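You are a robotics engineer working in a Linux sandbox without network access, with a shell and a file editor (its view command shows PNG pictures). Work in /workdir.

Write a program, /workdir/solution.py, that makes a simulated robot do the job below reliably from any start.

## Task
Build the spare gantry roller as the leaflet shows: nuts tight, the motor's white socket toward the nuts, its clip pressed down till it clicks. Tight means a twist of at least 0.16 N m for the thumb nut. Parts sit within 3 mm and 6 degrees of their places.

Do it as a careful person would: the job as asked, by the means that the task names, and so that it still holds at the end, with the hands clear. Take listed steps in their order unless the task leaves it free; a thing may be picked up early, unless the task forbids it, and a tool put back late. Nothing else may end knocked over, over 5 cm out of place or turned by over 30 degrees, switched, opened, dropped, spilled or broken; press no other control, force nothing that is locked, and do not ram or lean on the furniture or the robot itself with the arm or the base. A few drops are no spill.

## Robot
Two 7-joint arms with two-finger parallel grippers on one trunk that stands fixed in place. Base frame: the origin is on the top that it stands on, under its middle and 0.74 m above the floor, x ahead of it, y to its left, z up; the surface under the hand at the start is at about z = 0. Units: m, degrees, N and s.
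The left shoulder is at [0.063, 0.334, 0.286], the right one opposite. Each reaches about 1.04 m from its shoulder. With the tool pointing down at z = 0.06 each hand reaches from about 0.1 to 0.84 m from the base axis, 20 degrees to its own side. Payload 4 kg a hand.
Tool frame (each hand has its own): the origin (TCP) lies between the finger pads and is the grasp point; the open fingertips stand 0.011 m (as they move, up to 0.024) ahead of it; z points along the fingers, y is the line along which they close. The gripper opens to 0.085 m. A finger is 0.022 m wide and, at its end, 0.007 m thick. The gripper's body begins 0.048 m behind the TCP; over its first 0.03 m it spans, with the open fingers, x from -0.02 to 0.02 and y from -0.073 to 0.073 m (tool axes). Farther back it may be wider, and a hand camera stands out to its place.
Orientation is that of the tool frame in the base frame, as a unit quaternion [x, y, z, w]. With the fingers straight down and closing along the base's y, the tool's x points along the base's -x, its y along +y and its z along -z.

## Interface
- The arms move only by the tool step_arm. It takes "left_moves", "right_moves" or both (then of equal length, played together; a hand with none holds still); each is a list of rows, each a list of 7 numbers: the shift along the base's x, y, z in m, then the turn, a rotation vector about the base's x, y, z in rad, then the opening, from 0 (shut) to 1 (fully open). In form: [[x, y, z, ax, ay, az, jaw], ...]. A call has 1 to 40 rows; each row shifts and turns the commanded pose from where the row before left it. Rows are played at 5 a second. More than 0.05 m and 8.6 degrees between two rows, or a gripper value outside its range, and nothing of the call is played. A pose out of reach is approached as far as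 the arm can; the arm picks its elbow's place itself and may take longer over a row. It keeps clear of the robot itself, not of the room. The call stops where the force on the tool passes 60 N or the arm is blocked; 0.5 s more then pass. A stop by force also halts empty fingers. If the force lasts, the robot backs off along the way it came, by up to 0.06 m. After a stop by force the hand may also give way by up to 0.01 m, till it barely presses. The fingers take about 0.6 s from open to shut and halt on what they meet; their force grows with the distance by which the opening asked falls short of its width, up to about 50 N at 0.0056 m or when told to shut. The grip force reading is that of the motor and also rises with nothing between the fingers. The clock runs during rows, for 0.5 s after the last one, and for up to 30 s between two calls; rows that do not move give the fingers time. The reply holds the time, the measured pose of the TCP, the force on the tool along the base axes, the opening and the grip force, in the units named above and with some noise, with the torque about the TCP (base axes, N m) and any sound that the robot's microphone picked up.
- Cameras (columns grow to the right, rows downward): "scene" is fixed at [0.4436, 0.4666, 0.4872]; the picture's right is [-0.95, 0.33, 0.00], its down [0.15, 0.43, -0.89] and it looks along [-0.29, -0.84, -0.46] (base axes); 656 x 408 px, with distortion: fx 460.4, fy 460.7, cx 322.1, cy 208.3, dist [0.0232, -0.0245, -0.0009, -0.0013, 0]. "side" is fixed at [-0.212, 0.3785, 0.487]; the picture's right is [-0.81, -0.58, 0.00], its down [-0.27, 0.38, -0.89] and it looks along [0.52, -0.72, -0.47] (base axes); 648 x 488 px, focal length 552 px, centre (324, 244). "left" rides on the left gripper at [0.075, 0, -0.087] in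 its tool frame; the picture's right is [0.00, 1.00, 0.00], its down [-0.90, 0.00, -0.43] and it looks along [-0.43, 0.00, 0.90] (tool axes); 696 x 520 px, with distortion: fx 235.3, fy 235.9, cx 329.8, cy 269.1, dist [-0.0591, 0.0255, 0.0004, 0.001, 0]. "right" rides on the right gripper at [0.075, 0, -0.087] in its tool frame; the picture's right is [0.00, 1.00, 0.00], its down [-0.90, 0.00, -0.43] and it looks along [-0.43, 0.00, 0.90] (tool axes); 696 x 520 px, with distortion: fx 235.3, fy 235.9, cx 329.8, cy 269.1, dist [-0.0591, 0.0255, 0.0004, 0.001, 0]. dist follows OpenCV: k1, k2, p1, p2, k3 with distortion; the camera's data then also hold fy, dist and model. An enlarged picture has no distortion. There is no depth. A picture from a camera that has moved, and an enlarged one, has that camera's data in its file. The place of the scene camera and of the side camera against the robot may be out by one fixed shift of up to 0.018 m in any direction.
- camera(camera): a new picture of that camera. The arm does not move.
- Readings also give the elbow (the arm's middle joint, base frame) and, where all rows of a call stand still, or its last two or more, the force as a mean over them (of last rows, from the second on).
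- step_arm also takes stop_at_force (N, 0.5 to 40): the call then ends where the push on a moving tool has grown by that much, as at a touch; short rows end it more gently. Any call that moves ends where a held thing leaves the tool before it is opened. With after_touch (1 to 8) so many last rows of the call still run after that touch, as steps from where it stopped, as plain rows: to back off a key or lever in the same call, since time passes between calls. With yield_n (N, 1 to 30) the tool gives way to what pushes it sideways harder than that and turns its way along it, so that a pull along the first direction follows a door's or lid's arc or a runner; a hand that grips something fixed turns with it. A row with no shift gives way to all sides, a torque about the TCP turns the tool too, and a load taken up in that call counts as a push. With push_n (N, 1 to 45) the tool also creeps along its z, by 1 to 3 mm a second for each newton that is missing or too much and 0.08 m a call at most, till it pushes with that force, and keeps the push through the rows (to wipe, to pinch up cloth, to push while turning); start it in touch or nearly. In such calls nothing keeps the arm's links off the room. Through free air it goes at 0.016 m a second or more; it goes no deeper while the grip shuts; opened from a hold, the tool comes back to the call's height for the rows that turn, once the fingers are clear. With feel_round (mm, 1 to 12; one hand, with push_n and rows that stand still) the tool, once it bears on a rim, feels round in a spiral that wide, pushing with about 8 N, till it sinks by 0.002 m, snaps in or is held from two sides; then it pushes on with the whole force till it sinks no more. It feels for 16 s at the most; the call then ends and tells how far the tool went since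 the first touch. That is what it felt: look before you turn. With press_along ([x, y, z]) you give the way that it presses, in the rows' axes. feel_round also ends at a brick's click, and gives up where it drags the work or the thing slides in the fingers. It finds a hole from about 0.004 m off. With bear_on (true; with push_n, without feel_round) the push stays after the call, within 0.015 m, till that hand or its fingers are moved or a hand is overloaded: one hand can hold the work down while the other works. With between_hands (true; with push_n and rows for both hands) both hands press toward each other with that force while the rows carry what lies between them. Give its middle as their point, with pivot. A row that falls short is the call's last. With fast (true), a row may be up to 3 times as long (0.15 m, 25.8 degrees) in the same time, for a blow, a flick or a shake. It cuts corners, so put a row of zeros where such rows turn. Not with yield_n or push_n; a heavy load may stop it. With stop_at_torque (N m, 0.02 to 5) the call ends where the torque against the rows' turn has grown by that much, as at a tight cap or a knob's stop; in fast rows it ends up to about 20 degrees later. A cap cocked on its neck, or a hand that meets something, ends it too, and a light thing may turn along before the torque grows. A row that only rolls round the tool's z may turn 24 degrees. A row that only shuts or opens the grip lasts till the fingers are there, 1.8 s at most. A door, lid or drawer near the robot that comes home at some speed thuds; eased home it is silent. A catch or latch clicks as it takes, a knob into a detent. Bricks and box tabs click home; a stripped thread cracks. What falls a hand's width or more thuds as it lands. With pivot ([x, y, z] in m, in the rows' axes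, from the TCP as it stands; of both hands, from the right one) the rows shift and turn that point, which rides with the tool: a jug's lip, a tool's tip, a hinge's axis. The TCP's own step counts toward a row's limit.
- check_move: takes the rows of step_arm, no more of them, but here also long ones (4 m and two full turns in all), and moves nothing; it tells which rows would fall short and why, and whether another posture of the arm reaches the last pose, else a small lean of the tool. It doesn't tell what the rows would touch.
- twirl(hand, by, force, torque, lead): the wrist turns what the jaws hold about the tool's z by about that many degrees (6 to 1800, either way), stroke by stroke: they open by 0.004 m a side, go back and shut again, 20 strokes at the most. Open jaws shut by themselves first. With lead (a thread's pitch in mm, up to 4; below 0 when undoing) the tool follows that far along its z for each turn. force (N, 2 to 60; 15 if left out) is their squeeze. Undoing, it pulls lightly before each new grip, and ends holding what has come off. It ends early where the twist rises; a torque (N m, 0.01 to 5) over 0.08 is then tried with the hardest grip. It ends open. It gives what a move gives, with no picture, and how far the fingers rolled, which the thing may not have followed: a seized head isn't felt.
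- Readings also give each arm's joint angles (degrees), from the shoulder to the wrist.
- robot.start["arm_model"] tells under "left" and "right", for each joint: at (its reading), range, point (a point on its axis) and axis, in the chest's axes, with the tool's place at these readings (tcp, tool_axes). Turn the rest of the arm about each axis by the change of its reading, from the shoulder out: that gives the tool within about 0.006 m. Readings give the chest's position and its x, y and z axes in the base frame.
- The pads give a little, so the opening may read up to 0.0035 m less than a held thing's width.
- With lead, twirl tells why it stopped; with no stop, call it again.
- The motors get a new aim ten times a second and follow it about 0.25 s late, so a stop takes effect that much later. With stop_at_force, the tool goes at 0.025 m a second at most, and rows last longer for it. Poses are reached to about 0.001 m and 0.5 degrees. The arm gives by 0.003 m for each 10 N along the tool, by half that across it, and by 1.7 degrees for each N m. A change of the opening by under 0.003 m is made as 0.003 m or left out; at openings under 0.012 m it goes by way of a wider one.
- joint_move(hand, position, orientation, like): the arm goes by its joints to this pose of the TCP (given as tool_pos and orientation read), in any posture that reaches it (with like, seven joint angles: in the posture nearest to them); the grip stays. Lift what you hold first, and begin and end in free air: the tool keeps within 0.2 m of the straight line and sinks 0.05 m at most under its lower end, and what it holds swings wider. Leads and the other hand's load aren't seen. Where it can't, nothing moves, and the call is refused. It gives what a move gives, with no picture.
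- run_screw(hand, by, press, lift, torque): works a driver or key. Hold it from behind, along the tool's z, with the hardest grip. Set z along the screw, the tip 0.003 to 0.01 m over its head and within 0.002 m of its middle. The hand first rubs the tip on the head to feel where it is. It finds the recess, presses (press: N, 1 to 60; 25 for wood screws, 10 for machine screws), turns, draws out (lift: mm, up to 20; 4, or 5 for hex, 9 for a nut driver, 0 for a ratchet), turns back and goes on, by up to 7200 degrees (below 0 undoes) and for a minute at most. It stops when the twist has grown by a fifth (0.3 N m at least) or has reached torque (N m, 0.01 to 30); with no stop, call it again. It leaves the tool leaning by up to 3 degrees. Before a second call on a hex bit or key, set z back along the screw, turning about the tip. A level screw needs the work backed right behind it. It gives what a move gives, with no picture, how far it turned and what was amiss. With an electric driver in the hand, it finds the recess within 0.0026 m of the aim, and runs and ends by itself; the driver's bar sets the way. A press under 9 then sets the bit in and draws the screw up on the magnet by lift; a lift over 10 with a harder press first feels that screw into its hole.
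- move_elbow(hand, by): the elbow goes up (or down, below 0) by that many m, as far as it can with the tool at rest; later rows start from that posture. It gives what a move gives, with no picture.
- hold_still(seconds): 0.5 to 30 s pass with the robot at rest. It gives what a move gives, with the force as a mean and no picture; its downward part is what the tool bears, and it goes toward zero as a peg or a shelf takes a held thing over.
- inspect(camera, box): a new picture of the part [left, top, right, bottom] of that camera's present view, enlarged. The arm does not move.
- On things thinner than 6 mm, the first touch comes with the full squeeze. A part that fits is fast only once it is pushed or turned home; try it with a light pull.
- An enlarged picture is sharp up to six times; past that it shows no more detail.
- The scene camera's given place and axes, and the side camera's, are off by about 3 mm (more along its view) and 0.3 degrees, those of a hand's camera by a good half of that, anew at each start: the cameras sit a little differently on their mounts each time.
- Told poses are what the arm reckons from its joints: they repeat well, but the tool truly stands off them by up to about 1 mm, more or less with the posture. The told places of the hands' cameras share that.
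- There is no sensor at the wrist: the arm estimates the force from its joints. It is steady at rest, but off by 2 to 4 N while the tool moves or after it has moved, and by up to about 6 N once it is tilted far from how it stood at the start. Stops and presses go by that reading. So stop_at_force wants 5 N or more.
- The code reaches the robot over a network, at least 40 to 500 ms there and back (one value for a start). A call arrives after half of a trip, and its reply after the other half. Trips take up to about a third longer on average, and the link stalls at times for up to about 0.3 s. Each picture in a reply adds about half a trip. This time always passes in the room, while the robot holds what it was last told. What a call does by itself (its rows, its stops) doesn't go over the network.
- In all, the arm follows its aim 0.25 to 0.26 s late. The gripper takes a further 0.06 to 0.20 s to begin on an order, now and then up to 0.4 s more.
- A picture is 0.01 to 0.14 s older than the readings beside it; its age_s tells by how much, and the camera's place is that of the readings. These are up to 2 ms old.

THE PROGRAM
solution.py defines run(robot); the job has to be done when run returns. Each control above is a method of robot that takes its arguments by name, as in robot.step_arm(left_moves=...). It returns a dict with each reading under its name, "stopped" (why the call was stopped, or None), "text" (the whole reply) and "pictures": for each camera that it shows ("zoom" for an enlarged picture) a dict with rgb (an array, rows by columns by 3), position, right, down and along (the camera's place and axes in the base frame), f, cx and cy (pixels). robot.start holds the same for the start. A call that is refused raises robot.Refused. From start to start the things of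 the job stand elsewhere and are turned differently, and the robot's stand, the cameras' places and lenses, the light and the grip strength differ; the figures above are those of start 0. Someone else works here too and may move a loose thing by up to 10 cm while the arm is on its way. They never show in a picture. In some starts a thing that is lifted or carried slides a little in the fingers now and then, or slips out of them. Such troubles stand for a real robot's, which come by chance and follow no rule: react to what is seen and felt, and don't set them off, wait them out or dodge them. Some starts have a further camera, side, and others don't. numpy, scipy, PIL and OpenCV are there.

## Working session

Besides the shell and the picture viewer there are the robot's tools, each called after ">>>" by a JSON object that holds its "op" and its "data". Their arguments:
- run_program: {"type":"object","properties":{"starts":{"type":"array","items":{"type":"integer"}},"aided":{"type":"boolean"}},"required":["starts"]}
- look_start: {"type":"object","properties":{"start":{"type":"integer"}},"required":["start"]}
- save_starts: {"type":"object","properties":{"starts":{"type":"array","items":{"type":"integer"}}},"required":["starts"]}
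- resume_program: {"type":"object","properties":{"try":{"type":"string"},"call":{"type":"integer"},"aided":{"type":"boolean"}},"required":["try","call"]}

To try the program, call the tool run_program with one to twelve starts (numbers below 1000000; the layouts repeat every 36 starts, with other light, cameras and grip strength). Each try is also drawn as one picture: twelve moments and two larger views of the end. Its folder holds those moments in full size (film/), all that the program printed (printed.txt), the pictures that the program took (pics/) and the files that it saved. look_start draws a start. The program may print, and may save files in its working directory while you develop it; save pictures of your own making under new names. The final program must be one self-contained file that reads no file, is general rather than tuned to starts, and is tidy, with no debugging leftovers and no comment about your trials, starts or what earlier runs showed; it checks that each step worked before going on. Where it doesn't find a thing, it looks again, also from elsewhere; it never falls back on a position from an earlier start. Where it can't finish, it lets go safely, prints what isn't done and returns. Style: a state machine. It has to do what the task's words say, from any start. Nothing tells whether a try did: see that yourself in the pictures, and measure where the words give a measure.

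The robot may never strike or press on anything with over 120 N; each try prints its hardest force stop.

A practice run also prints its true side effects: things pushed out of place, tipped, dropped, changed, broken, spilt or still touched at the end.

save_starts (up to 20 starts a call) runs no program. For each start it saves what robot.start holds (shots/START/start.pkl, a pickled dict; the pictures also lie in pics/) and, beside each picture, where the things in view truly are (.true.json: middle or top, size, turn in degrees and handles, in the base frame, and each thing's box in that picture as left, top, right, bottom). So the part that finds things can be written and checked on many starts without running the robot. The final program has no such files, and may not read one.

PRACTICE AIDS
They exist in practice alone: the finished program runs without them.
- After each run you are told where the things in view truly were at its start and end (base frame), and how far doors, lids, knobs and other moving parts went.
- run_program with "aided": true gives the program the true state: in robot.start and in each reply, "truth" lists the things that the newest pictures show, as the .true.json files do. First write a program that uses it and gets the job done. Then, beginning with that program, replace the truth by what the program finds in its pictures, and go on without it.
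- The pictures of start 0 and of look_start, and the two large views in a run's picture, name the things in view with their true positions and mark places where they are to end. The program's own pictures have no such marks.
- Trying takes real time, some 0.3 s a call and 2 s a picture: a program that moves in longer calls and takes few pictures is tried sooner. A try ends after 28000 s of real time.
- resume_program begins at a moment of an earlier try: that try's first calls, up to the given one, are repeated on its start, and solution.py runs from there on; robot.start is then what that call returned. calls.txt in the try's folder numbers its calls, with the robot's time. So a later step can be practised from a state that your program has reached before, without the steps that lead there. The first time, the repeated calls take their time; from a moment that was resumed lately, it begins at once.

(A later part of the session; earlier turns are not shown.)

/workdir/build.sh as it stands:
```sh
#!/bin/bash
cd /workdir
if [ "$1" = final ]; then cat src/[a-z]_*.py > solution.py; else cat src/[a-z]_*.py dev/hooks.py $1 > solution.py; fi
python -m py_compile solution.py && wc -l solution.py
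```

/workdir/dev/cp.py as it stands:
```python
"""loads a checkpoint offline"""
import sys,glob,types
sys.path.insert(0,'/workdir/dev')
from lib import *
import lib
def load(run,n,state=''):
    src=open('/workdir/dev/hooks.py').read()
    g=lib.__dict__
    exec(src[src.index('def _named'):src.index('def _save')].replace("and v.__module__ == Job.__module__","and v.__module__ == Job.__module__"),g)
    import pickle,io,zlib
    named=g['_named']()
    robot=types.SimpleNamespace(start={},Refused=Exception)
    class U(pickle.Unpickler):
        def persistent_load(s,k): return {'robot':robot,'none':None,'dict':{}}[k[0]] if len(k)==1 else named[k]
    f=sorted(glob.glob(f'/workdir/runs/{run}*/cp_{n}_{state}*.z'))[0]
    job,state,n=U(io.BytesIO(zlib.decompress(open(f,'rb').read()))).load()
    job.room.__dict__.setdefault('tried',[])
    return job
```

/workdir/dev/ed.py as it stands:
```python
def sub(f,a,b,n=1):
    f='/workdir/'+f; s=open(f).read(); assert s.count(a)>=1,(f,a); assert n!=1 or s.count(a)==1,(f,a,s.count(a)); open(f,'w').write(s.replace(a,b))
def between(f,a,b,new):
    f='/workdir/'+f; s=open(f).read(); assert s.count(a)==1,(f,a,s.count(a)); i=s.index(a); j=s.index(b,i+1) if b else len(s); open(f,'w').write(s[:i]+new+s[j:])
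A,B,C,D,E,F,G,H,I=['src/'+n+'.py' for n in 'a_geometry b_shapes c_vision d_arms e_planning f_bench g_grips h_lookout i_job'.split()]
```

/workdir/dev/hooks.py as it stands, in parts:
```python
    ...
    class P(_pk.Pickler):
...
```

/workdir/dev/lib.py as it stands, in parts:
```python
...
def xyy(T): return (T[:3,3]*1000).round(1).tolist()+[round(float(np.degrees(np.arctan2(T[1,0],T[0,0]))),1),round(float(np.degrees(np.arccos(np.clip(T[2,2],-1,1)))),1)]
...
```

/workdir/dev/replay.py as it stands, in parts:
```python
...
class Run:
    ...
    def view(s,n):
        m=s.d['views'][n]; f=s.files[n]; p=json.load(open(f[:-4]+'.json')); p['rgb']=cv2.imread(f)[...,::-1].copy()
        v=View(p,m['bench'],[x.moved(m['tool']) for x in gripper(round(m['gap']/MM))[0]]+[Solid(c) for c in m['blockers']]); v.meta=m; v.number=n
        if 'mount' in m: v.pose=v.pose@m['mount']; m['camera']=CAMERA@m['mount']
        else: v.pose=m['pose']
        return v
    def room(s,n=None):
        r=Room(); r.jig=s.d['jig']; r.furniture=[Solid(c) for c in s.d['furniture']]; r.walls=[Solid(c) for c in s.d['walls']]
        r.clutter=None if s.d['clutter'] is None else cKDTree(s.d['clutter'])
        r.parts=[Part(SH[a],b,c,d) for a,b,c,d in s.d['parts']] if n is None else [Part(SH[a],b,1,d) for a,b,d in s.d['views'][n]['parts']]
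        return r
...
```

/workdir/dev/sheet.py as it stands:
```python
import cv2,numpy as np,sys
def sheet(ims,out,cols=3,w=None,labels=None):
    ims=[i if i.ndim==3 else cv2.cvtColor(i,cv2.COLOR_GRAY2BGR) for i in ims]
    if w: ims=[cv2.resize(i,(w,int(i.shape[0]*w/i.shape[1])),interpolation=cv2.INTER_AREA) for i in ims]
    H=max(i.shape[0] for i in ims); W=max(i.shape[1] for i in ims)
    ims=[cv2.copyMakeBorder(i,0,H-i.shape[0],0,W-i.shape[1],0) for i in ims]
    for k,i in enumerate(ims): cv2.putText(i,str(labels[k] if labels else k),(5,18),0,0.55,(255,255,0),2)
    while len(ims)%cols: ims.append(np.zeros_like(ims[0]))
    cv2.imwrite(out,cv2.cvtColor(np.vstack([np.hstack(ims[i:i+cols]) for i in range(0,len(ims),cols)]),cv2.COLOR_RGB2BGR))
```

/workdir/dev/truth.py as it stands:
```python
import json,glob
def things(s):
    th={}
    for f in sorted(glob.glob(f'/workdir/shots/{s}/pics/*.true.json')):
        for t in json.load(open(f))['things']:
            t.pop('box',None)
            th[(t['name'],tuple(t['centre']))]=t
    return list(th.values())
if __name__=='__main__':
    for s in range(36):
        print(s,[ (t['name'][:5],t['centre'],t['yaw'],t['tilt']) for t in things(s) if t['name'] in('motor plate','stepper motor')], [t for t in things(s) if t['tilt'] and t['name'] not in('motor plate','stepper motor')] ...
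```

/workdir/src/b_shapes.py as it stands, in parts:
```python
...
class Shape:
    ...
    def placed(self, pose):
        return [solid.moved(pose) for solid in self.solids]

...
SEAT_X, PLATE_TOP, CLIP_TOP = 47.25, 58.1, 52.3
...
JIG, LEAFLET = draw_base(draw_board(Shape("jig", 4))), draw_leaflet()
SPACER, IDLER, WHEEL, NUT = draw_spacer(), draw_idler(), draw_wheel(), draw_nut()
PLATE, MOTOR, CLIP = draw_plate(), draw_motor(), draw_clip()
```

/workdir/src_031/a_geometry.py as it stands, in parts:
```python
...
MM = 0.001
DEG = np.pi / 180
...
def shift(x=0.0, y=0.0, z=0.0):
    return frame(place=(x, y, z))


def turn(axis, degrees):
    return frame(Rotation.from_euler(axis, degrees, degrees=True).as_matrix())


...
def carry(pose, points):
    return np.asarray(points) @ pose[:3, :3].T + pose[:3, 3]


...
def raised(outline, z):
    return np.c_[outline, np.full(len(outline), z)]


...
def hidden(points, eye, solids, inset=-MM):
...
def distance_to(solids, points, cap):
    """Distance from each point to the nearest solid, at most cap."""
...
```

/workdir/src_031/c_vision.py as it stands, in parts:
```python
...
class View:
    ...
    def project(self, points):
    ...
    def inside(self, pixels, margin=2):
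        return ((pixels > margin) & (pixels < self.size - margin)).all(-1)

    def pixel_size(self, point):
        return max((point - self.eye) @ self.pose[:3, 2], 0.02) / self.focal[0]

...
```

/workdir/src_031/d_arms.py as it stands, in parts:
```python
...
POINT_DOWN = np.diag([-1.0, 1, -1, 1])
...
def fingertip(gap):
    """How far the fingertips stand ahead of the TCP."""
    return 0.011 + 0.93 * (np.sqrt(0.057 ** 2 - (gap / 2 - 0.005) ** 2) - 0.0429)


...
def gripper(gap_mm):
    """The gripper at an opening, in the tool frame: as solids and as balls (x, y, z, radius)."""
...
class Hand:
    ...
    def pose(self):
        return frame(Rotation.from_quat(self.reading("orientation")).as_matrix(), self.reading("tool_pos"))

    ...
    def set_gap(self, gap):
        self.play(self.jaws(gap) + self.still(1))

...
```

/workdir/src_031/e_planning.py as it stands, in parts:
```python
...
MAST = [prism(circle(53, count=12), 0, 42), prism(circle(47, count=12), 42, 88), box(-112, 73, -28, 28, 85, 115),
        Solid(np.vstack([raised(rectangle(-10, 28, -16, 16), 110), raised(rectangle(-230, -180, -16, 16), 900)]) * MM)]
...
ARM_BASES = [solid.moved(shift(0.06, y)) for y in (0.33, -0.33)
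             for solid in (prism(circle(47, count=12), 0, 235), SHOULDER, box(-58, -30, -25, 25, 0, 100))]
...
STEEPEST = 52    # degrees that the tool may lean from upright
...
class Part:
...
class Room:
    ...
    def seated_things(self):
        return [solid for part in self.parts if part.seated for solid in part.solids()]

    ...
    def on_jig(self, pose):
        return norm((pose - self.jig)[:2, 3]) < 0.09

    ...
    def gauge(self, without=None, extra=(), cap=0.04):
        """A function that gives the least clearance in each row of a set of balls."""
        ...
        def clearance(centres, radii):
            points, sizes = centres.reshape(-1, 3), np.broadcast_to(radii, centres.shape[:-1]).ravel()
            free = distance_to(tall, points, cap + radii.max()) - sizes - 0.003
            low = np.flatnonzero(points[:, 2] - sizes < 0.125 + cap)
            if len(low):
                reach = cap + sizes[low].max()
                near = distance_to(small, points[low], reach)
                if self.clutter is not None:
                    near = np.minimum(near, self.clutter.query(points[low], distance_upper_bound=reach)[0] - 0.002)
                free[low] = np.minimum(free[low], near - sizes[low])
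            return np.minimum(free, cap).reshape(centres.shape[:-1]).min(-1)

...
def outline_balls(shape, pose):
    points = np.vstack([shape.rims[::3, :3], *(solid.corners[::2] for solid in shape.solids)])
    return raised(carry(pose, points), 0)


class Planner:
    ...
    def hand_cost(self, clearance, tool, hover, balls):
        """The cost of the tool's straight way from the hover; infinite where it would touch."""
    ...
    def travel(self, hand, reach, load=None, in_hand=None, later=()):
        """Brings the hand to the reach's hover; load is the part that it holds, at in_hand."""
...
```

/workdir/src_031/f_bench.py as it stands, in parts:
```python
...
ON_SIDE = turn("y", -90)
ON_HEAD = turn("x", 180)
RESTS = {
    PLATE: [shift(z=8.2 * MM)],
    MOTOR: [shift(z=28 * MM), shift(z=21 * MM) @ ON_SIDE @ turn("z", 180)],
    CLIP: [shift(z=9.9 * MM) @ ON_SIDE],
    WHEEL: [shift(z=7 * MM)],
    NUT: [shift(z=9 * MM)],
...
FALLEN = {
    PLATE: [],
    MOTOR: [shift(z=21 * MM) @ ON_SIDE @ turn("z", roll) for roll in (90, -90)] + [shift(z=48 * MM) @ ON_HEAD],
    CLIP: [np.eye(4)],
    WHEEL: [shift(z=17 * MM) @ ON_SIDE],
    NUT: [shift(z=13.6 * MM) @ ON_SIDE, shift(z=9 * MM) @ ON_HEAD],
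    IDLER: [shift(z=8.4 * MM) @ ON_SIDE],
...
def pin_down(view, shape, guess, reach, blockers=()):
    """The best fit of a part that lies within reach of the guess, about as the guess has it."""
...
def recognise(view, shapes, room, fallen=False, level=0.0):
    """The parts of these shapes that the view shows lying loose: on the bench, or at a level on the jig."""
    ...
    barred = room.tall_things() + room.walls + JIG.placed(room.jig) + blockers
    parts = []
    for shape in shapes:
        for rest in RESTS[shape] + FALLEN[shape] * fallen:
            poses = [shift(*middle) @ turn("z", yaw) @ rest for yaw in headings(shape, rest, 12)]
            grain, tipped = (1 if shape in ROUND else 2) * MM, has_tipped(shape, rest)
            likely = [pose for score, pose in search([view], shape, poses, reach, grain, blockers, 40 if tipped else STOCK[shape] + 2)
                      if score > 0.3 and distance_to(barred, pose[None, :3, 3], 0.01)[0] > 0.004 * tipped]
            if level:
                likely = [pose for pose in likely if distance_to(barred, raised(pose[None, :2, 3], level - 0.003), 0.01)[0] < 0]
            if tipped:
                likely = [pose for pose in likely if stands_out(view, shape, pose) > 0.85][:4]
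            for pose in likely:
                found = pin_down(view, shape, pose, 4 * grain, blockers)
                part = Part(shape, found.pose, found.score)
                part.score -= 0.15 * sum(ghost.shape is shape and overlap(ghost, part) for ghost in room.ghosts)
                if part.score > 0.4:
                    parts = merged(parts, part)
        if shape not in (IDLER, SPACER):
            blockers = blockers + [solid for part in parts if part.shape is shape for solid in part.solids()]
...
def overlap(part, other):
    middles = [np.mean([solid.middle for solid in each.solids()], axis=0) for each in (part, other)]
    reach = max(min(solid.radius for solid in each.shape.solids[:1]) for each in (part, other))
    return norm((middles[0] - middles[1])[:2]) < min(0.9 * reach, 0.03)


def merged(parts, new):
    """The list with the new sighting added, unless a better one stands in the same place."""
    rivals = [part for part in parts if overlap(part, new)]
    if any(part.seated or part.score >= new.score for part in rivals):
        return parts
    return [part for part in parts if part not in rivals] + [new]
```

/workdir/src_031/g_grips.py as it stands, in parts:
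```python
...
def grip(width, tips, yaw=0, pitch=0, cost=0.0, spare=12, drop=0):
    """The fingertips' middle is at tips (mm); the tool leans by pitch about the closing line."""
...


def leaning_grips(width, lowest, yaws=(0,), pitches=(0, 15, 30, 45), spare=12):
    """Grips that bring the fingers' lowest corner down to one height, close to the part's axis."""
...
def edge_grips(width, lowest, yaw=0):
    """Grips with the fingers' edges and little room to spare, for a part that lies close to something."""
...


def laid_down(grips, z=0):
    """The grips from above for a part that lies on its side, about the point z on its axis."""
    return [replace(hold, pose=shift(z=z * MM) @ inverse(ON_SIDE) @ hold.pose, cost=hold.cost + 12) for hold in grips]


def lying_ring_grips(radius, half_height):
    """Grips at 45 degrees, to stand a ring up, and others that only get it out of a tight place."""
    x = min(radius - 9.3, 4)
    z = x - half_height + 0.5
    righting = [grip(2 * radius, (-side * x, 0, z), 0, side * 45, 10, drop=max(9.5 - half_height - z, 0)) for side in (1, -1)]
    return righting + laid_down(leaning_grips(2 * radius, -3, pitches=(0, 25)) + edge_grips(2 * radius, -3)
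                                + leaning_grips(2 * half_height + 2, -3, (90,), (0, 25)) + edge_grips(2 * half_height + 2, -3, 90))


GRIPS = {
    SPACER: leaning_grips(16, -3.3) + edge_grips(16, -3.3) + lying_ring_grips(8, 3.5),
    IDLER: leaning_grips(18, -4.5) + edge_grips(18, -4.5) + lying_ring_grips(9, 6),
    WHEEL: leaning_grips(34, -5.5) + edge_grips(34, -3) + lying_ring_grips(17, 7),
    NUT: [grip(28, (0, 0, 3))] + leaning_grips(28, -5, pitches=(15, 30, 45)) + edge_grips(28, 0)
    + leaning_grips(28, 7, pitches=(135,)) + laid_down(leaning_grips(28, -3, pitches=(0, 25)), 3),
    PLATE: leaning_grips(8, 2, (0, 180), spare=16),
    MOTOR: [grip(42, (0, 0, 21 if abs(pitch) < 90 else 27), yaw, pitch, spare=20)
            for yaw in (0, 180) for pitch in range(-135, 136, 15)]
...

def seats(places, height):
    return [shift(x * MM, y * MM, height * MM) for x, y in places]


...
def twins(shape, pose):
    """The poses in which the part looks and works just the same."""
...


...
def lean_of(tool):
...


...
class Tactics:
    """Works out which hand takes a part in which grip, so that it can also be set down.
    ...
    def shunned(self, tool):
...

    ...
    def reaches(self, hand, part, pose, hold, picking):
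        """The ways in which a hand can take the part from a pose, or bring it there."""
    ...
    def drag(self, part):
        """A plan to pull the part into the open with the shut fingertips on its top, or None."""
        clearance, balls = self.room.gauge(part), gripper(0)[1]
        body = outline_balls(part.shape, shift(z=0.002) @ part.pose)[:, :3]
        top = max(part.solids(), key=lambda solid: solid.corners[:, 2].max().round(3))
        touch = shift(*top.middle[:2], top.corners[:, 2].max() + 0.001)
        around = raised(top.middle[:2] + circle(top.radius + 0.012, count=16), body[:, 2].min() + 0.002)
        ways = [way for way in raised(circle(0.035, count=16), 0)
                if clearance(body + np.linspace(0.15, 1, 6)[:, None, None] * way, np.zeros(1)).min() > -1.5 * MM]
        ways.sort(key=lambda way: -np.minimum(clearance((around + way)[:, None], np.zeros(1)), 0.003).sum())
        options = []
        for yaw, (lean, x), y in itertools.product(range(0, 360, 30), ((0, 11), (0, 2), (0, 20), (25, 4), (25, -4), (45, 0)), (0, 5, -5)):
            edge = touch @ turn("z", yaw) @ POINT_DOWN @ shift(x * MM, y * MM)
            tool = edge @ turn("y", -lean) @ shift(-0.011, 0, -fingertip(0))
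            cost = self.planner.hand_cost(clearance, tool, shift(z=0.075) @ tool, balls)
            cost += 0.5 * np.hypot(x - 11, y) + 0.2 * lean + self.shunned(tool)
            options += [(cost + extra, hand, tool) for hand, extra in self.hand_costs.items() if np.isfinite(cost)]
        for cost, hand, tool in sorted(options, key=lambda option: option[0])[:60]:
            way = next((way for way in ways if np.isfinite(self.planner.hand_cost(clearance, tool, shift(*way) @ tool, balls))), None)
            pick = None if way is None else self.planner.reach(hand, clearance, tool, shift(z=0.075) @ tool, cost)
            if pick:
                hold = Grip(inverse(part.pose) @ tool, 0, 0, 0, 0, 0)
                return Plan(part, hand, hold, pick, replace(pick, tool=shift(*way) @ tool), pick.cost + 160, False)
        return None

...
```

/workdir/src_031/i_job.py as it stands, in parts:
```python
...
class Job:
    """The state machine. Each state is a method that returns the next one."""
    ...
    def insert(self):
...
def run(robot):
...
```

View /workdir/view/a.png

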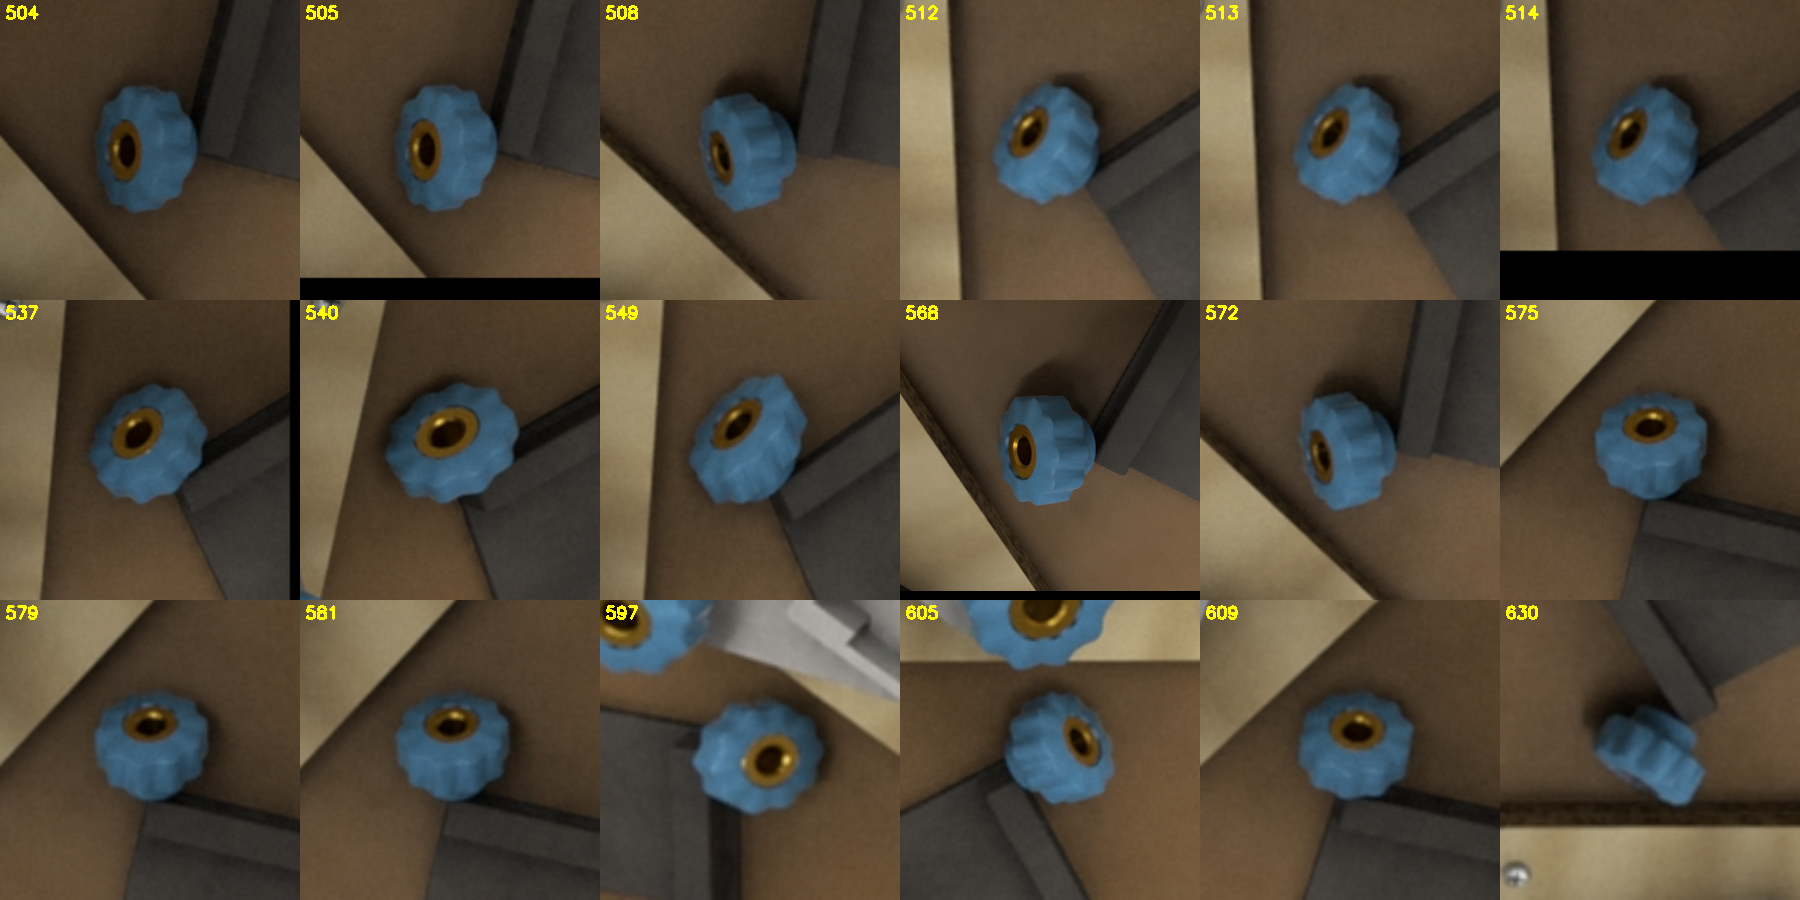

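```bash
cd /workdir && cat > dev/around.py <<'E'
"""crops around a place from the later pictures of a run"""
from replay import *
def crops(run,p,after,count,half=.045,step=1):
    r=Run(run); p=np.array(p)*MM; out=[]
    for n in sorted(r.files):
        if n>after and r.d['views'][n]['zoom']:
            v=r.view(n)
            if (p-v.eye)@v.pose[:3,2]>0 and not hidden(p[None],v.eye,v.blockers)[0] and v.inside(v.project(p[None]),60)[0]:
                u=v.project(p[None])[0].astype(int); k=int(half/v.pixel_size(p))
                im=cv2.copyMakeBorder(v.rgb,k,k,k,k,cv2.BORDER_CONSTANT)[u[1]:u[1]+2*k,u[0]:u[0]+2*k]
                out.append((cv2.resize(im,(300,300)),'%s #%d'%(run[9:],n)))
                if len(out)==count*step: break
    return out[::step]
def show(rows,cols=6):
    out=[x for row in rows for x in (row+[(np.zeros((300,300,3),np.uint8),'')]*cols)[:cols]]
    sheet([a for a,_ in out],'/workdir/view/a.png',cols,w=300,labels=[b for _,b in out])
E
dev/sum.sh 032_start111 | grep -A14 "DROP nut" | head -32 | cut -c1-200;  dev/sum.sh 032_start135 | grep  "DROP nut"; dev/sum.sh 032_start120 | grep  "DROP" | tail -1
```

```text
#364 t762.1 r871 DROP nut over [347.2, -14.2, 112.1, -74.8, 14.4]
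#365 t763.5 r871 == seek
#397 t847.6 r1034 TROUBLE in seek : no nut is to be seen
#397 nut/l/p0/c23 #420 nut/l/p15/c31 ASIDE #431 nut/l/p0/c5 
#440 t959.2 r1172 DROP nut over [336.6, -21.7, 124.0, 58.8, 29.2]
#441 t960.6 r1173 == seek
#474 t1044.2 r1351 TROUBLE in seek : no nut is to be seen
#474 t1044.2 r1351 == seek
#505 t1121.7 r1496 TROUBLE in seek : no nut is to be seen
#505 t1121.7 r1496 == seek
#538 t1206.3 r1649 TROUBLE in seek : no nut is to be seen
#538 t1206.3 r1649 == seek
#571 t1294.4 r1804 TROUBLE in seek : no nut is to be seen
#571 t1294.4 r1804 TROUBLE in choose : no way to take the nut
#571 t1294.4 r1804 == seek
#602 t1371.6 r1917 TROUBLE in seek : no nut is to be seen
#602 t1371.6 r1917 == seek
#633 t1455.7 r2053 TROUBLE in seek : no nut is to be seen
#633 t1455.7 r2053 == seek
#403 t838.6 r873 DROP nut over [351.7, -6.0, 111.5, 179.6, 11.7]
#470 t1013.9 r1147 DROP nut over [218.3, -103.5, 120.8, 60.3, 6.5]
#265 t511.1 r526 DROP spacer  [135.0, 62.3, 107.8, -11.7, 94.7]
```

```bash
cd /workdir && cat > /tmp/t.py <<'E'
import sys; sys.path.insert(0,'/workdir/dev')
from around import *
show([crops('032_start111',(337,-37,66),365,6),crops('032_start135',(328,-76,50),470,6,.07),crops('032_start120',(14,58,7),265,6,step=2)])
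E
python /tmp/t.py; dev/sum.sh 032_start120 | grep -A30 "#265" | cut -c1-250 | head -24
```

```text
#265 t511.1 r526 DROP spacer  [135.0, 62.3, 107.8, -11.7, 94.7]
#266 t512.4 r527 == seek
#274 spacer/r/p-45/c42 
#280 t544.3 r567 REFUSED joint_move was refused: it found no way there; nothing moved [0.2944500294058861, -0.08564544486758369, 0.103296094860565] [ 13.  40.   1. 116
#280 t544.3 r567 REFUSED joint_move was refused: it found no way there; nothing moved [0.4332271456100247, -0.0034745058539937534, 0.1361187071209108] [ -4.  42. -23. 
#289 t561.7 r587 TROUBLE in choose : no way to take the spacer
#289 t561.7 r587 == seek
#297 t579.6 r608 TROUBLE in choose : no way to take the spacer
#297 t579.6 r608 == seek
#310 t608.9 r655 TROUBLE in choose : no way to take the spacer
#310 t608.9 r655 == seek
#333 t655.7 r722 TROUBLE in choose : no way to take the spacer
#333 t655.7 r722 == seek
#355 t697.4 r798 TROUBLE in choose : no way to take the spacer
#355 t697.4 r798 == seek
#392 spacer/l/p0/c187 ASIDE (locate spacer [448.9, 495.3, 18.5, -178.2, 112.0] [  5.9 -15.6  11.4   0.7 -21.9  -0.1] sup0.53 col1.00 seen1.00) 
#397 t811.3 r932 TROUBLE in approach : the spacer is not where it was
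#397 t811.3 r932 == seek
#421 spacer/l/p-45/c42 (locate spacer [299.5, 420.2, 28.7, 92.9, 92.6] [ 5.8 -2.4 21.  -2.3  2.1 90.2] sup0.39 col1.00 seen1.00) 
#424 t859.7 r1002 TROUBLE in approach : the spacer is not where it was
#424 t859.7 r1002 == seek
#443 spacer/l/p0/c182 ASIDE (locate spacer [257.3, 6.8, 22.1, 147.4, 90.1] [-8.8  8.9  0.5 -0.1 -0.  97.1] sup0.28 col0.00 seen0.93) 
#446 t905.5 r1068 TROUBLE in approach : the spacer is not where it was
#446 t905.5 r1068 == seek
```

View /workdir/view/a.png

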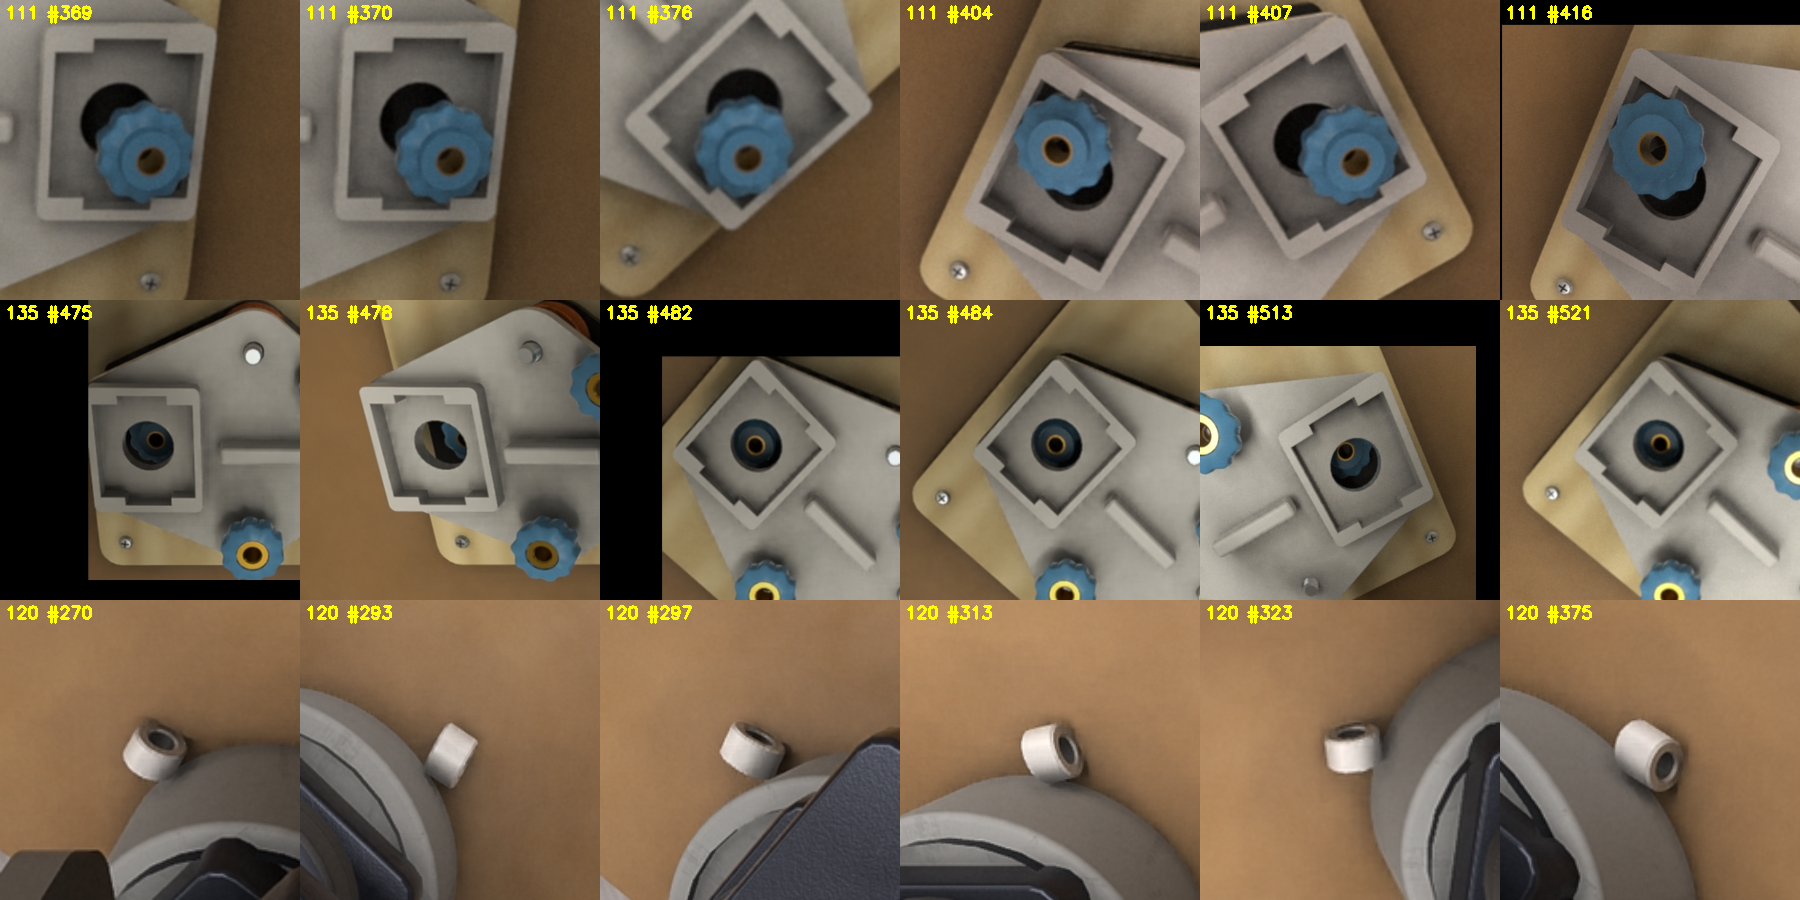

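```bash
cd /workdir && python - <<'E'
import sys; sys.path.insert(0,'/workdir/dev')
from ed import *
sub(G,'''    NUT: [grip(28, (0, 0, 3))] + leaning_grips(28, -5, pitches=(15, 30, 45)) + edge_grips(28, 0)
    + leaning_grips(28, 7, pitches=(135,)) + laid_down(leaning_grips(28, -3, pitches=(0, 25)), 3),
''','''    NUT: [grip(28, (0, 0, 3))] + leaning_grips(28, -5, pitches=(15, 30, 45)) + edge_grips(28, 0)
    + [grip(28, (-side * 4.4, 0, 0), 0, side * pitch, 3) for side in (1, -1) for pitch in (45, 135)]
    + laid_down(leaning_grips(28, -3, pitches=(0, 25)), 3) + [grip(17.4, (0, 0, -3), 0, 180, 12)],
''')
sub(F,'''    NUT: [shift(z=13.6 * MM) @ ON_SIDE, shift(z=9 * MM) @ ON_HEAD],''','''    NUT: [shift(z=13.6 * MM) @ ON_SIDE, shift(z=12.4 * MM) @ turn("y", -57), shift(z=9 * MM) @ ON_HEAD],''')
sub(F,'''            if level:
                likely = [pose for pose in likely if distance_to(barred, raised(pose[None, :2, 3], level - 0.003), 0.01)[0] < 0]
''','''            likely = [pose for pose in likely
                      if (distance_to(barred, raised(pose[None, :2, 3], abs(level - 0.003)), 0.01)[0] < 0) == (level > 0)]
''')
E
cat > /tmp/t.py <<'E'
import sys; sys.path.insert(0,'/workdir/dev')
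from replay import *
for run,p,ns,level in (('032_start111',(337,-37,66),(369,370,376,404),PLATE_TOP*MM),('032_start118',(316,-241,13),(504,508,512,537,540,549,572,575,597,605,630),0)):
    r=Run(run); p=np.array(p)*MM
    for n in ns:
        v=r.view(n); room=r.room(n); room.parts=[q for q in room.parts if q.seated or q.shape is not NUT]
        t=time.time(); P=recognise(v,[NUT],room,True,level)
        print(run,n,[(xyy(q.pose),round(q.score,2)) for q in P],'%.1fs'%(time.time()-t))
        if level:
            f=pin_down(v,NUT,shift(*p)@ON_HEAD,.004,room.seated_things()); print('   ',xyy(f.pose),f.support,f.colour,f.seen)
E
python /tmp/t.py
```

```text
032_start111 369 [([334.9, -37.7, 67.0, -0.1, 179.8], np.float64(0.67))] 11.1s
    [335.0, -37.8, 66.4, -0.1, 179.7] 0.6699111219342764 1.0 1.0
032_start111 370 [([334.9, -37.7, 67.0, 0.1, 179.7], np.float64(0.68))] 11.4s
    [335.0, -37.8, 66.5, 0.0, 179.7] 0.6742655232498781 1.0 1.0
032_start111 376 [([334.7, -37.6, 67.4, -0.2, 179.7], np.float64(0.62))] 5.5s
    [335.0, -37.7, 66.7, -0.3, 179.7] 0.6144750652635758 1.0 1.0
032_start111 404 [([334.4, -40.2, 66.1, -0.6, 179.7], np.float64(0.62))] 5.8s
    [334.5, -40.0, 65.5, -0.6, 179.7] 0.6240120440792198 1.0 0.7859295224029629
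032_start118 504 [([316.5, -241.4, 12.8, -128.9, 56.3], np.float64(0.77))] 4.1s
032_start118 508 [([315.9, -240.8, 12.5, -131.3, 56.5], np.float64(0.51))] 4.7s
032_start118 512 [([316.1, -241.2, 12.5, -128.7, 56.7], np.float64(0.64))] 4.3s
032_start118 537 [([316.4, -241.2, 14.2, -128.6, 56.9], np.float64(0.88))] 4.6s
032_start118 540 [([316.5, -241.2, 13.9, -128.9, 56.7], np.float64(0.91))] 4.7s
032_start118 549 [([316.7, -241.4, 12.7, -128.5, 56.5], np.float64(0.7))] 4.0s
032_start118 572 [([315.7, -241.0, 12.4, -129.6, 56.6], np.float64(0.51))] 4.2s
032_start118 575 [([316.0, -241.2, 13.0, -128.7, 56.5], np.float64(0.81))] 4.2s
032_start118 597 [([317.0, -241.6, 13.4, -129.5, 56.9], np.float64(0.88))] 5.8s
032_start118 605 [([317.0, -241.5, 12.8, -128.0, 56.5], np.float64(0.61))] 5.1s
032_start118 630 [([315.2, -241.0, 12.4, -126.3, 56.9], np.float64(0.54))] 4.2s
```

```bash
cd /workdir && python - <<'E'
import sys; sys.path.insert(0,'/workdir/dev')
from ed import *
sub(F,'''    """The list with the new sighting added, unless a better one stands in the same place."""
    rivals = [part for part in parts if overlap(part, new)]
''','''    """The list with the new sighting added, unless a better one stands in the same place. Things may lie on the seated plate."""
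    rivals = [part for part in parts if overlap(part, new) and not (part.seated and part.shape is PLATE)]
''')
E
cat > dev/nook.py <<'E'
"""how often can a ring that has rolled against something be got at"""
from cp import *
def sample(j,rng,kind,sh):
    rests=RESTS[sh]+FALLEN[sh]; k=rng.integers(len(rests)) if rng.random()<.6 else 1
    gap=rng.choice([0.0005,0.0005,.003,.008]); R=j.room
    if kind=='mast': c,a=np.zeros(2),rng.uniform(-80,80); S=MAST[:1]
    if kind=='base': c,a=np.array([.06,rng.choice([.33,-.33])]),rng.uniform(-100,100); S=ARM_BASES
    if kind=='board': c,a=R.jig[:2,3],rng.uniform(0,360); S=JIG.placed(R.jig)[:1]
    if kind=='leaflet': c,a=R.furniture[0].middle[:2]+(0,rng.uniform(-.2,.2)),180; S=R.furniture[:1]
    if kind=='wall': c,a=np.array([rng.uniform(.1,.45),R.walls[1].corners[:,1].max()-.01]),90; S=R.walls[1:]
    d=np.array([np.cos(a*DEG),np.sin(a*DEG)]); yaw=a+90+rng.normal()*25+rng.choice([0,180])
    for t in np.arange(0.0,.3,.0005):
        T=shift(*(c+t*d))@turn('z',yaw)@rests[k]
        if distance_to(S,outline_balls(sh,T)[:,:3],.05).min()>gap-.001*(kind=='mast'): return T,k,gap
def feasible(j,p):
    T=Tactics(j.planner,{h:0 for h in j.hands})
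    for i,g in enumerate(GRIPS[p.shape]):
        if min(lean_of(t@g.pose) for t in twins(p.shape,p.pose))<STEEPEST and any(T.reaches(h,p,p.pose,g,True) for h in j.hands): return 'g%d'%i
    return 'drag' if T.drag(p) else None
if __name__=='__main__':
    rng=np.random.default_rng(int(sys.argv[1])); jobs=[load(*a) for a in (('032_start120',289,'choose'),('031_start103',125,'choose'),('031_start89',128,'choose'))]
    for kind in sys.argv[3:]:
        out=[]
        for i in range(int(sys.argv[2])):
            j=jobs[i%3]; sh=(SPACER,SPACER,IDLER,WHEEL,NUT)[i%5]; j.room.parts=[p for p in j.room.parts if p.seated]; j.room.tried=[]
            if j.room.clutter is not None: j.room.clutter=None
            s=sample(j,rng,kind,sh)
            if s is None or (kind!='board' and j.room.on_jig(s[0])) or distance_to(j.room.walls,s[0][None,:3,3],.01)[0]<0: continue
            p=Part(sh,s[0]); j.room.parts.append(p); out.append((sh.name[0]+str(s[1]),s[2]*1e3,feasible(j,p),xyy(s[0])[:2]))
        print(kind,'%d/%d'%(sum(bool(o[2]) for o in out),len(out)),'drags',sum(o[2]=='drag' for o in out),'fails:',' '.join('%s/%g@%d,%d'%(o[0],o[1],*o[3]) for o in out if not o[2]),flush=True)
E
(timeout 550 python dev/nook.py 1 30 mast board wall & timeout 550 python dev/nook.py 2 30 base leaflet; wait)
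```

```text
base 12/30 drags 11 fails: s0/0.5@67,276 i1/0.5@114,316 n1/0.5@72,-269 s1/0.5@104,362 i1/0.5@116,333 n1/0.5@119,-325 s1/0.5@114,-338 s1/0.5@55,385 i1/0.5@82,279 s1/0.5@58,-385 i1/0.5@52,-386 n1/0.5@118,306 s1/0.5@89,-377 s0/3@68,386 i1/0.5@93,-283 n1/0.5@54,392 s0/0.5@110,-351 i1/0.5@56,-272
mast 6/30 drags 6 fails: s0/0.5@57,-14 i1/8@69,7 n2/0.5@50,42 s1/0.5@16,57 s1/3@15,59 i0/3@44,43 w1/3@72,-8 n1/8@70,18 s1/3@62,1 s1/8@59,33 i1/0.5@40,-46 s0/0.5@55,22 s1/0.5@27,54 i1/0.5@54,28 w1/8@70,33 s0/0.5@52,-29 s0/3@48,-38 i0/3@59,-20 w1/8@72,28 s0/0.5@46,-37 s1/8@63,-22 i1/3@62,15 w1/3@65,-9 n0/0.5@54,-37
leaflet 30/30 drags 15 fails: 
board 29/30 drags 9 fails: i1/0.5@245,-426
wall 6/30 drags 4 fails: s0/8@210,-612 s1/8@132,-907 i1/8@146,-401 s0/3@315,-408 s1/8@420,-611 i1/8@108,-906 w1/0.5@431,-400 n1/0.5@158,-613 s0/3@274,-913 s1/3@260,-407 i0/8@317,-611 s0/0.5@120,-619 s0/0.5@195,-915 i1/0.5@199,-407 n0/3@168,-907 s0/0.5@289,-410 s1/8@419,-612 i0/0.5@269,-914 w1/0.5@391,-401 n1/0.5@423,-613 s0/0.5@253,-915 s1/0.5@171,-409 i1/8@438,-610 n1/0.5@267,-404
```

```bash
cd /workdir && cat > /tmp/x.py <<'E'
def _probe(self):
    for name, hand, c, r, a in (("mast", self.hands[1], np.zeros(2), .053, -40), ("other base", self.hands[1], np.array([.06, .33]), .047, -40), ("own base", self.hands[1], np.array([.06, -.33]), .047, 0), ("own base 2", self.hands[1], np.array([.06, -.33]), .047, 70)):
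        d = np.array([np.cos(a * DEG), np.sin(a * DEG), 0])
        done = False
        for lean in (45, 35):
            for flip in (0, 180):
                if done: continue
                tips = shift(*(np.r_[c, 0] + d * (r + .008 + .05) + (0, 0, .07)))
                tool = tips @ turn("z", a) @ turn("y", lean) @ turn("z", flip) @ POINT_DOWN @ shift(z=-fingertip(.02))
                reach = self.planner.reach(hand, self.room.gauge(), tool, tool)
                if not reach: print(name, lean, flip, 'no reach'); continue
                self.planner.working = hand; hand.set_gap(.02)
                try: self.planner.travel(hand, reach)
                except Trouble as e: print(name, e); continue
                rows = [[0, 0, -.055, 0, 0, 0, hand.jaw]] + [[*map(float, -d * .002), 0, 0, 0, hand.jaw]] * 30
                r_ = self.link.robot.check_move(right_moves=rows)
                print(name, lean, flip, '(row 26 = touch)', r_['text'][:420].replace('\n', ' ')); done = True
Job.survey = _probe
E
./build.sh /tmp/x.py
```

```text
2485 solution.py
```

>>> {"op": "run_program", "data": {"starts": [14], "aided": true}}

```text
start 14: the program ran to its end; ended at 21 s after 11 calls; force stops 0; side effects: none; picture: runs/033_start14/film.png
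truly, at the start (base frame, m): spacer middle [0.332, -0.004, 0.005], turned 6.0 degrees; spacer middle [0.387, 0.048, 0.005], turned 121.0 degrees; grooved wheel middle [0.28, 0.236, 0.007], turned -122.0 degrees; spacer middle [0.284, 0.154, 0.005], turned -153.0 degrees; spacer middle [0.123, -0.047, 0.005], turned -158.0 degrees; grooved wheel middle [0.34, 0.116, 0.007], turned -177.0 degrees; spacer middle [0.162, 0.282, 0.005], turned -121.0 degrees; spacer middle [0.114, 0.034, 0.005], turned 124.0 degrees; grooved wheel middle [0.368, 0.253, 0.007], turned -59.0 degrees; belt idler middle [0.107, 0.12, 0.006], turned 25.0 degrees; belt idler middle [0.007, 0.142, 0.006], turned -144.0 degrees; motor plate middle [0.155, -0.141, 0.025], turned -122.0 degrees; stepper motor middle [0.357, -0.108, 0.038], turned -102.0 degrees; thumb nut middle [0.293, -0.267, 0.009], turned -90.0 degrees; thumb nut middle [0.348, -0.262, 0.009], turned -133.0 degrees; thumb nut middle [0.373, -0.342, 0.009], turned -162.0 degrees
truly, at the end (base frame, m): spacer middle [0.332, -0.004, 0.005], turned 6.0 degrees; spacer middle [0.387, 0.048, 0.005], turned 121.0 degrees; grooved wheel middle [0.28, 0.236, 0.007], turned -122.0 degrees; spacer middle [0.284, 0.154, 0.005], turned -153.0 degrees; spacer middle [0.123, -0.047, 0.005], turned -158.0 degrees; grooved wheel middle [0.34, 0.116, 0.007], turned -177.0 degrees; spacer middle [0.162, 0.282, 0.005], turned -121.0 degrees; spacer middle [0.114, 0.034, 0.005], turned 124.0 degrees; grooved wheel middle [0.368, 0.253, 0.007], turned -59.0 degrees; belt idler middle [0.107, 0.12, 0.006], turned 25.0 degrees; belt idler middle [0.007, 0.142, 0.006], turned -144.0 degrees; motor plate middle [0.155, -0.141, 0.025], turned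 -122.0 degrees; stepper motor middle [0.357, -0.108, 0.038], turned -102.0 degrees; thumb nut middle [0.293, -0.267, 0.009], turned -90.0 degrees; thumb nut middle [0.348, -0.262, 0.009], turned -133.0 degrees; thumb nut middle [0.373, -0.342, 0.009], turned -162.0 degrees
mast 45 0 no reach
mast 45 180 no reach
mast 35 0 no reach
mast 35 180 no reach
other base 45 0 (row 26 = touch) right hand would fall short: row 29, 30, 31 (row 29: the arm would meet the robot's body; short by 0.003 m and 0.0 degrees; no clear posture reaches the last pose from here)
own base 45 0 (row 26 = touch) right hand would fall short: row 28, 29, 30, 31 (row 28: the arm would meet the robot's body; short by 0.004 m and 0.0 degrees; no clear posture reaches the last pose from here)
own base 2 45 0 (row 26 = touch) right hand would fall short: row 30, 31 (row 30: the arm would meet the robot's body; short by 0.004 m and 0.0 degrees; no clear posture reaches the last pose from here)
```

```bash
cd /workdir && python - <<'E'
import sys; sys.path.insert(0,'/workdir/dev')
from ed import *
sub(E,'''            free = distance_to(tall, points, cap + radii.max()) - sizes - 0.003
''','''            free = distance_to(tall, points, cap + radii.max()) - sizes - np.where(sizes > 0, 0.003, 0.001)
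''')
sub(G,'''def laid_down(grips, z=0):''','''def wall_grips(width, radius, lowest, yaws=(0,)):
    """Grips on the near half of a ring, leaning away from something tall that it has rolled up to."""
    return [grip(width, (side * max(11 * np.cos(pitch * DEG) + 3 - radius, -3), 0, lowest + 11 * np.sin(pitch * DEG)),
                 yaw, side * pitch, 20, spare=8) for yaw in yaws for pitch in (30, 48) for side in (1, -1)]


def laid_down(grips, z=0):''')
sub(G,'''    return righting + laid_down(leaning_grips(2 * radius, -3, pitches=(0, 25)) + edge_grips(2 * radius, -3)
                                + leaning_grips(2 * half_height + 2, -3, (90,), (0, 25)) + edge_grips(2 * half_height + 2, -3, 90))
''','''    by_rim = leaning_grips(2 * radius, -3, pitches=(0, 25)) + edge_grips(2 * radius, -3)
    by_faces = leaning_grips(2 * half_height + 2, -3, (90,), (0, 25)) + edge_grips(2 * half_height + 2, -3, 90)
    return righting + laid_down(by_rim + by_faces + wall_grips(2 * half_height + 2, radius, max(1.7 - radius, -10), (90, 75, 105)))
''')
sub(G,'''    + laid_down(leaning_grips(28, -3, pitches=(0, 25)), 3) + [grip(17.4, (0, 0, -3), 0, 180, 12)],
''','''    + laid_down(leaning_grips(28, -3, pitches=(0, 25)), 3) + laid_down(wall_grips(18, 13, -10, (90,))) + [grip(17.4, (0, 0, -3), 0, 180, 12)],
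''')
sub(G,'''        for yaw, (lean, x), y in itertools.product(range(0, 360, 30), ((0, 11), (0, 2), (0, 20), (25, 4), (25, -4), (45, 0)), (0, 5, -5)):
            edge = touch @ turn("z", yaw) @ POINT_DOWN @ shift(x * MM, y * MM)
            tool = edge @ turn("y", -lean) @ shift(-0.011, 0, -fingertip(0))
            cost = self.planner.hand_cost(clearance, tool, shift(z=0.075) @ tool, balls)
            cost += 0.5 * np.hypot(x - 11, y) + 0.2 * lean + self.shunned(tool)
''','''        for yaw, (cost, stance) in itertools.product(range(0, 360, 30), DRAG_STANCES):
            tool = touch @ turn("z", yaw) @ POINT_DOWN @ stance @ shift(z=-fingertip(0))
            cost += self.planner.hand_cost(clearance, tool, shift(z=0.075) @ tool, balls) + self.shunned(tool)
''')
sub(G,'''

def seats(places, height):''','''
DRAG_STANCES = (    # costs and poses of the shut fingertips on a ring's top: flat, on a short edge or on a long one
    [(0.5 * np.hypot(x, y), shift(x * MM, y * MM)) for x in (0, 9, -9) for y in (0, 5, -5)]
    + [(0.2 * lean + 4 + abs(y) / 2, shift(x * MM, y * MM) @ turn("y", -lean) @ shift(-0.011))
       for lean, x in ((25, 4), (25, -4), (45, 0)) for y in (0, 5, -5)]
    + [(12 + y, shift(y=side * y * MM) @ turn("x", side * 45) @ shift(y=-side * 0.007)) for side in (1, -1) for y in (0, 5)])


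def seats(places, height):''')
E
python - <<'E'
import sys; sys.path.insert(0,'/workdir/dev')
from lib import *
for c,s in DRAG_STANCES[-5:]:
    T=POINT_DOWN@s@shift(z=-fingertip(0)); P=carry(T,gripper(0)[1][:,:3])[gripper(0)[1][:,3]==0]; k=P[:,2]<P[:,2].min()+1e-4
    print(c,'lowest',P[k].mean(0)*1e3,'body',(T[:3,3]-.1*T[:3,2])*1e3)
E
(timeout 570 python dev/nook.py 1 30 mast wall & timeout 570 python dev/nook.py 2 30 base board; wait)
```

```text
15.5 lowest [ 0. -5.  0.] body [-79.8385  -5.      95.3948]
12 lowest [-0. -0.  0.] body [ 0.     82.6669 92.5664]
17 lowest [-0.  5.  0.] body [ 0.     87.6669 92.5664]
12 lowest [-0.  0.  0.] body [  0.     -82.6669  92.5664]
17 lowest [-0. -5.  0.] body [  0.     -87.6669  92.5664]
base 27/30 drags 9 fails: s1/0.5@114,-338 i1/0.5@52,-386 s1/0.5@89,-377
mast 20/30 drags 4 fails: s0/0.5@57,-14 s1/0.5@16,57 s1/3@15,59 s0/0.5@55,22 s0/0.5@52,-29 s0/3@48,-38 i0/3@59,-20 s0/0.5@46,-37 i1/3@62,15 w1/3@65,-9
board 30/30 drags 3 fails: 
wall 27/30 drags 12 fails: s1/0.5@143,-409 i0/8@105,-610 s0/0.5@267,-619
```

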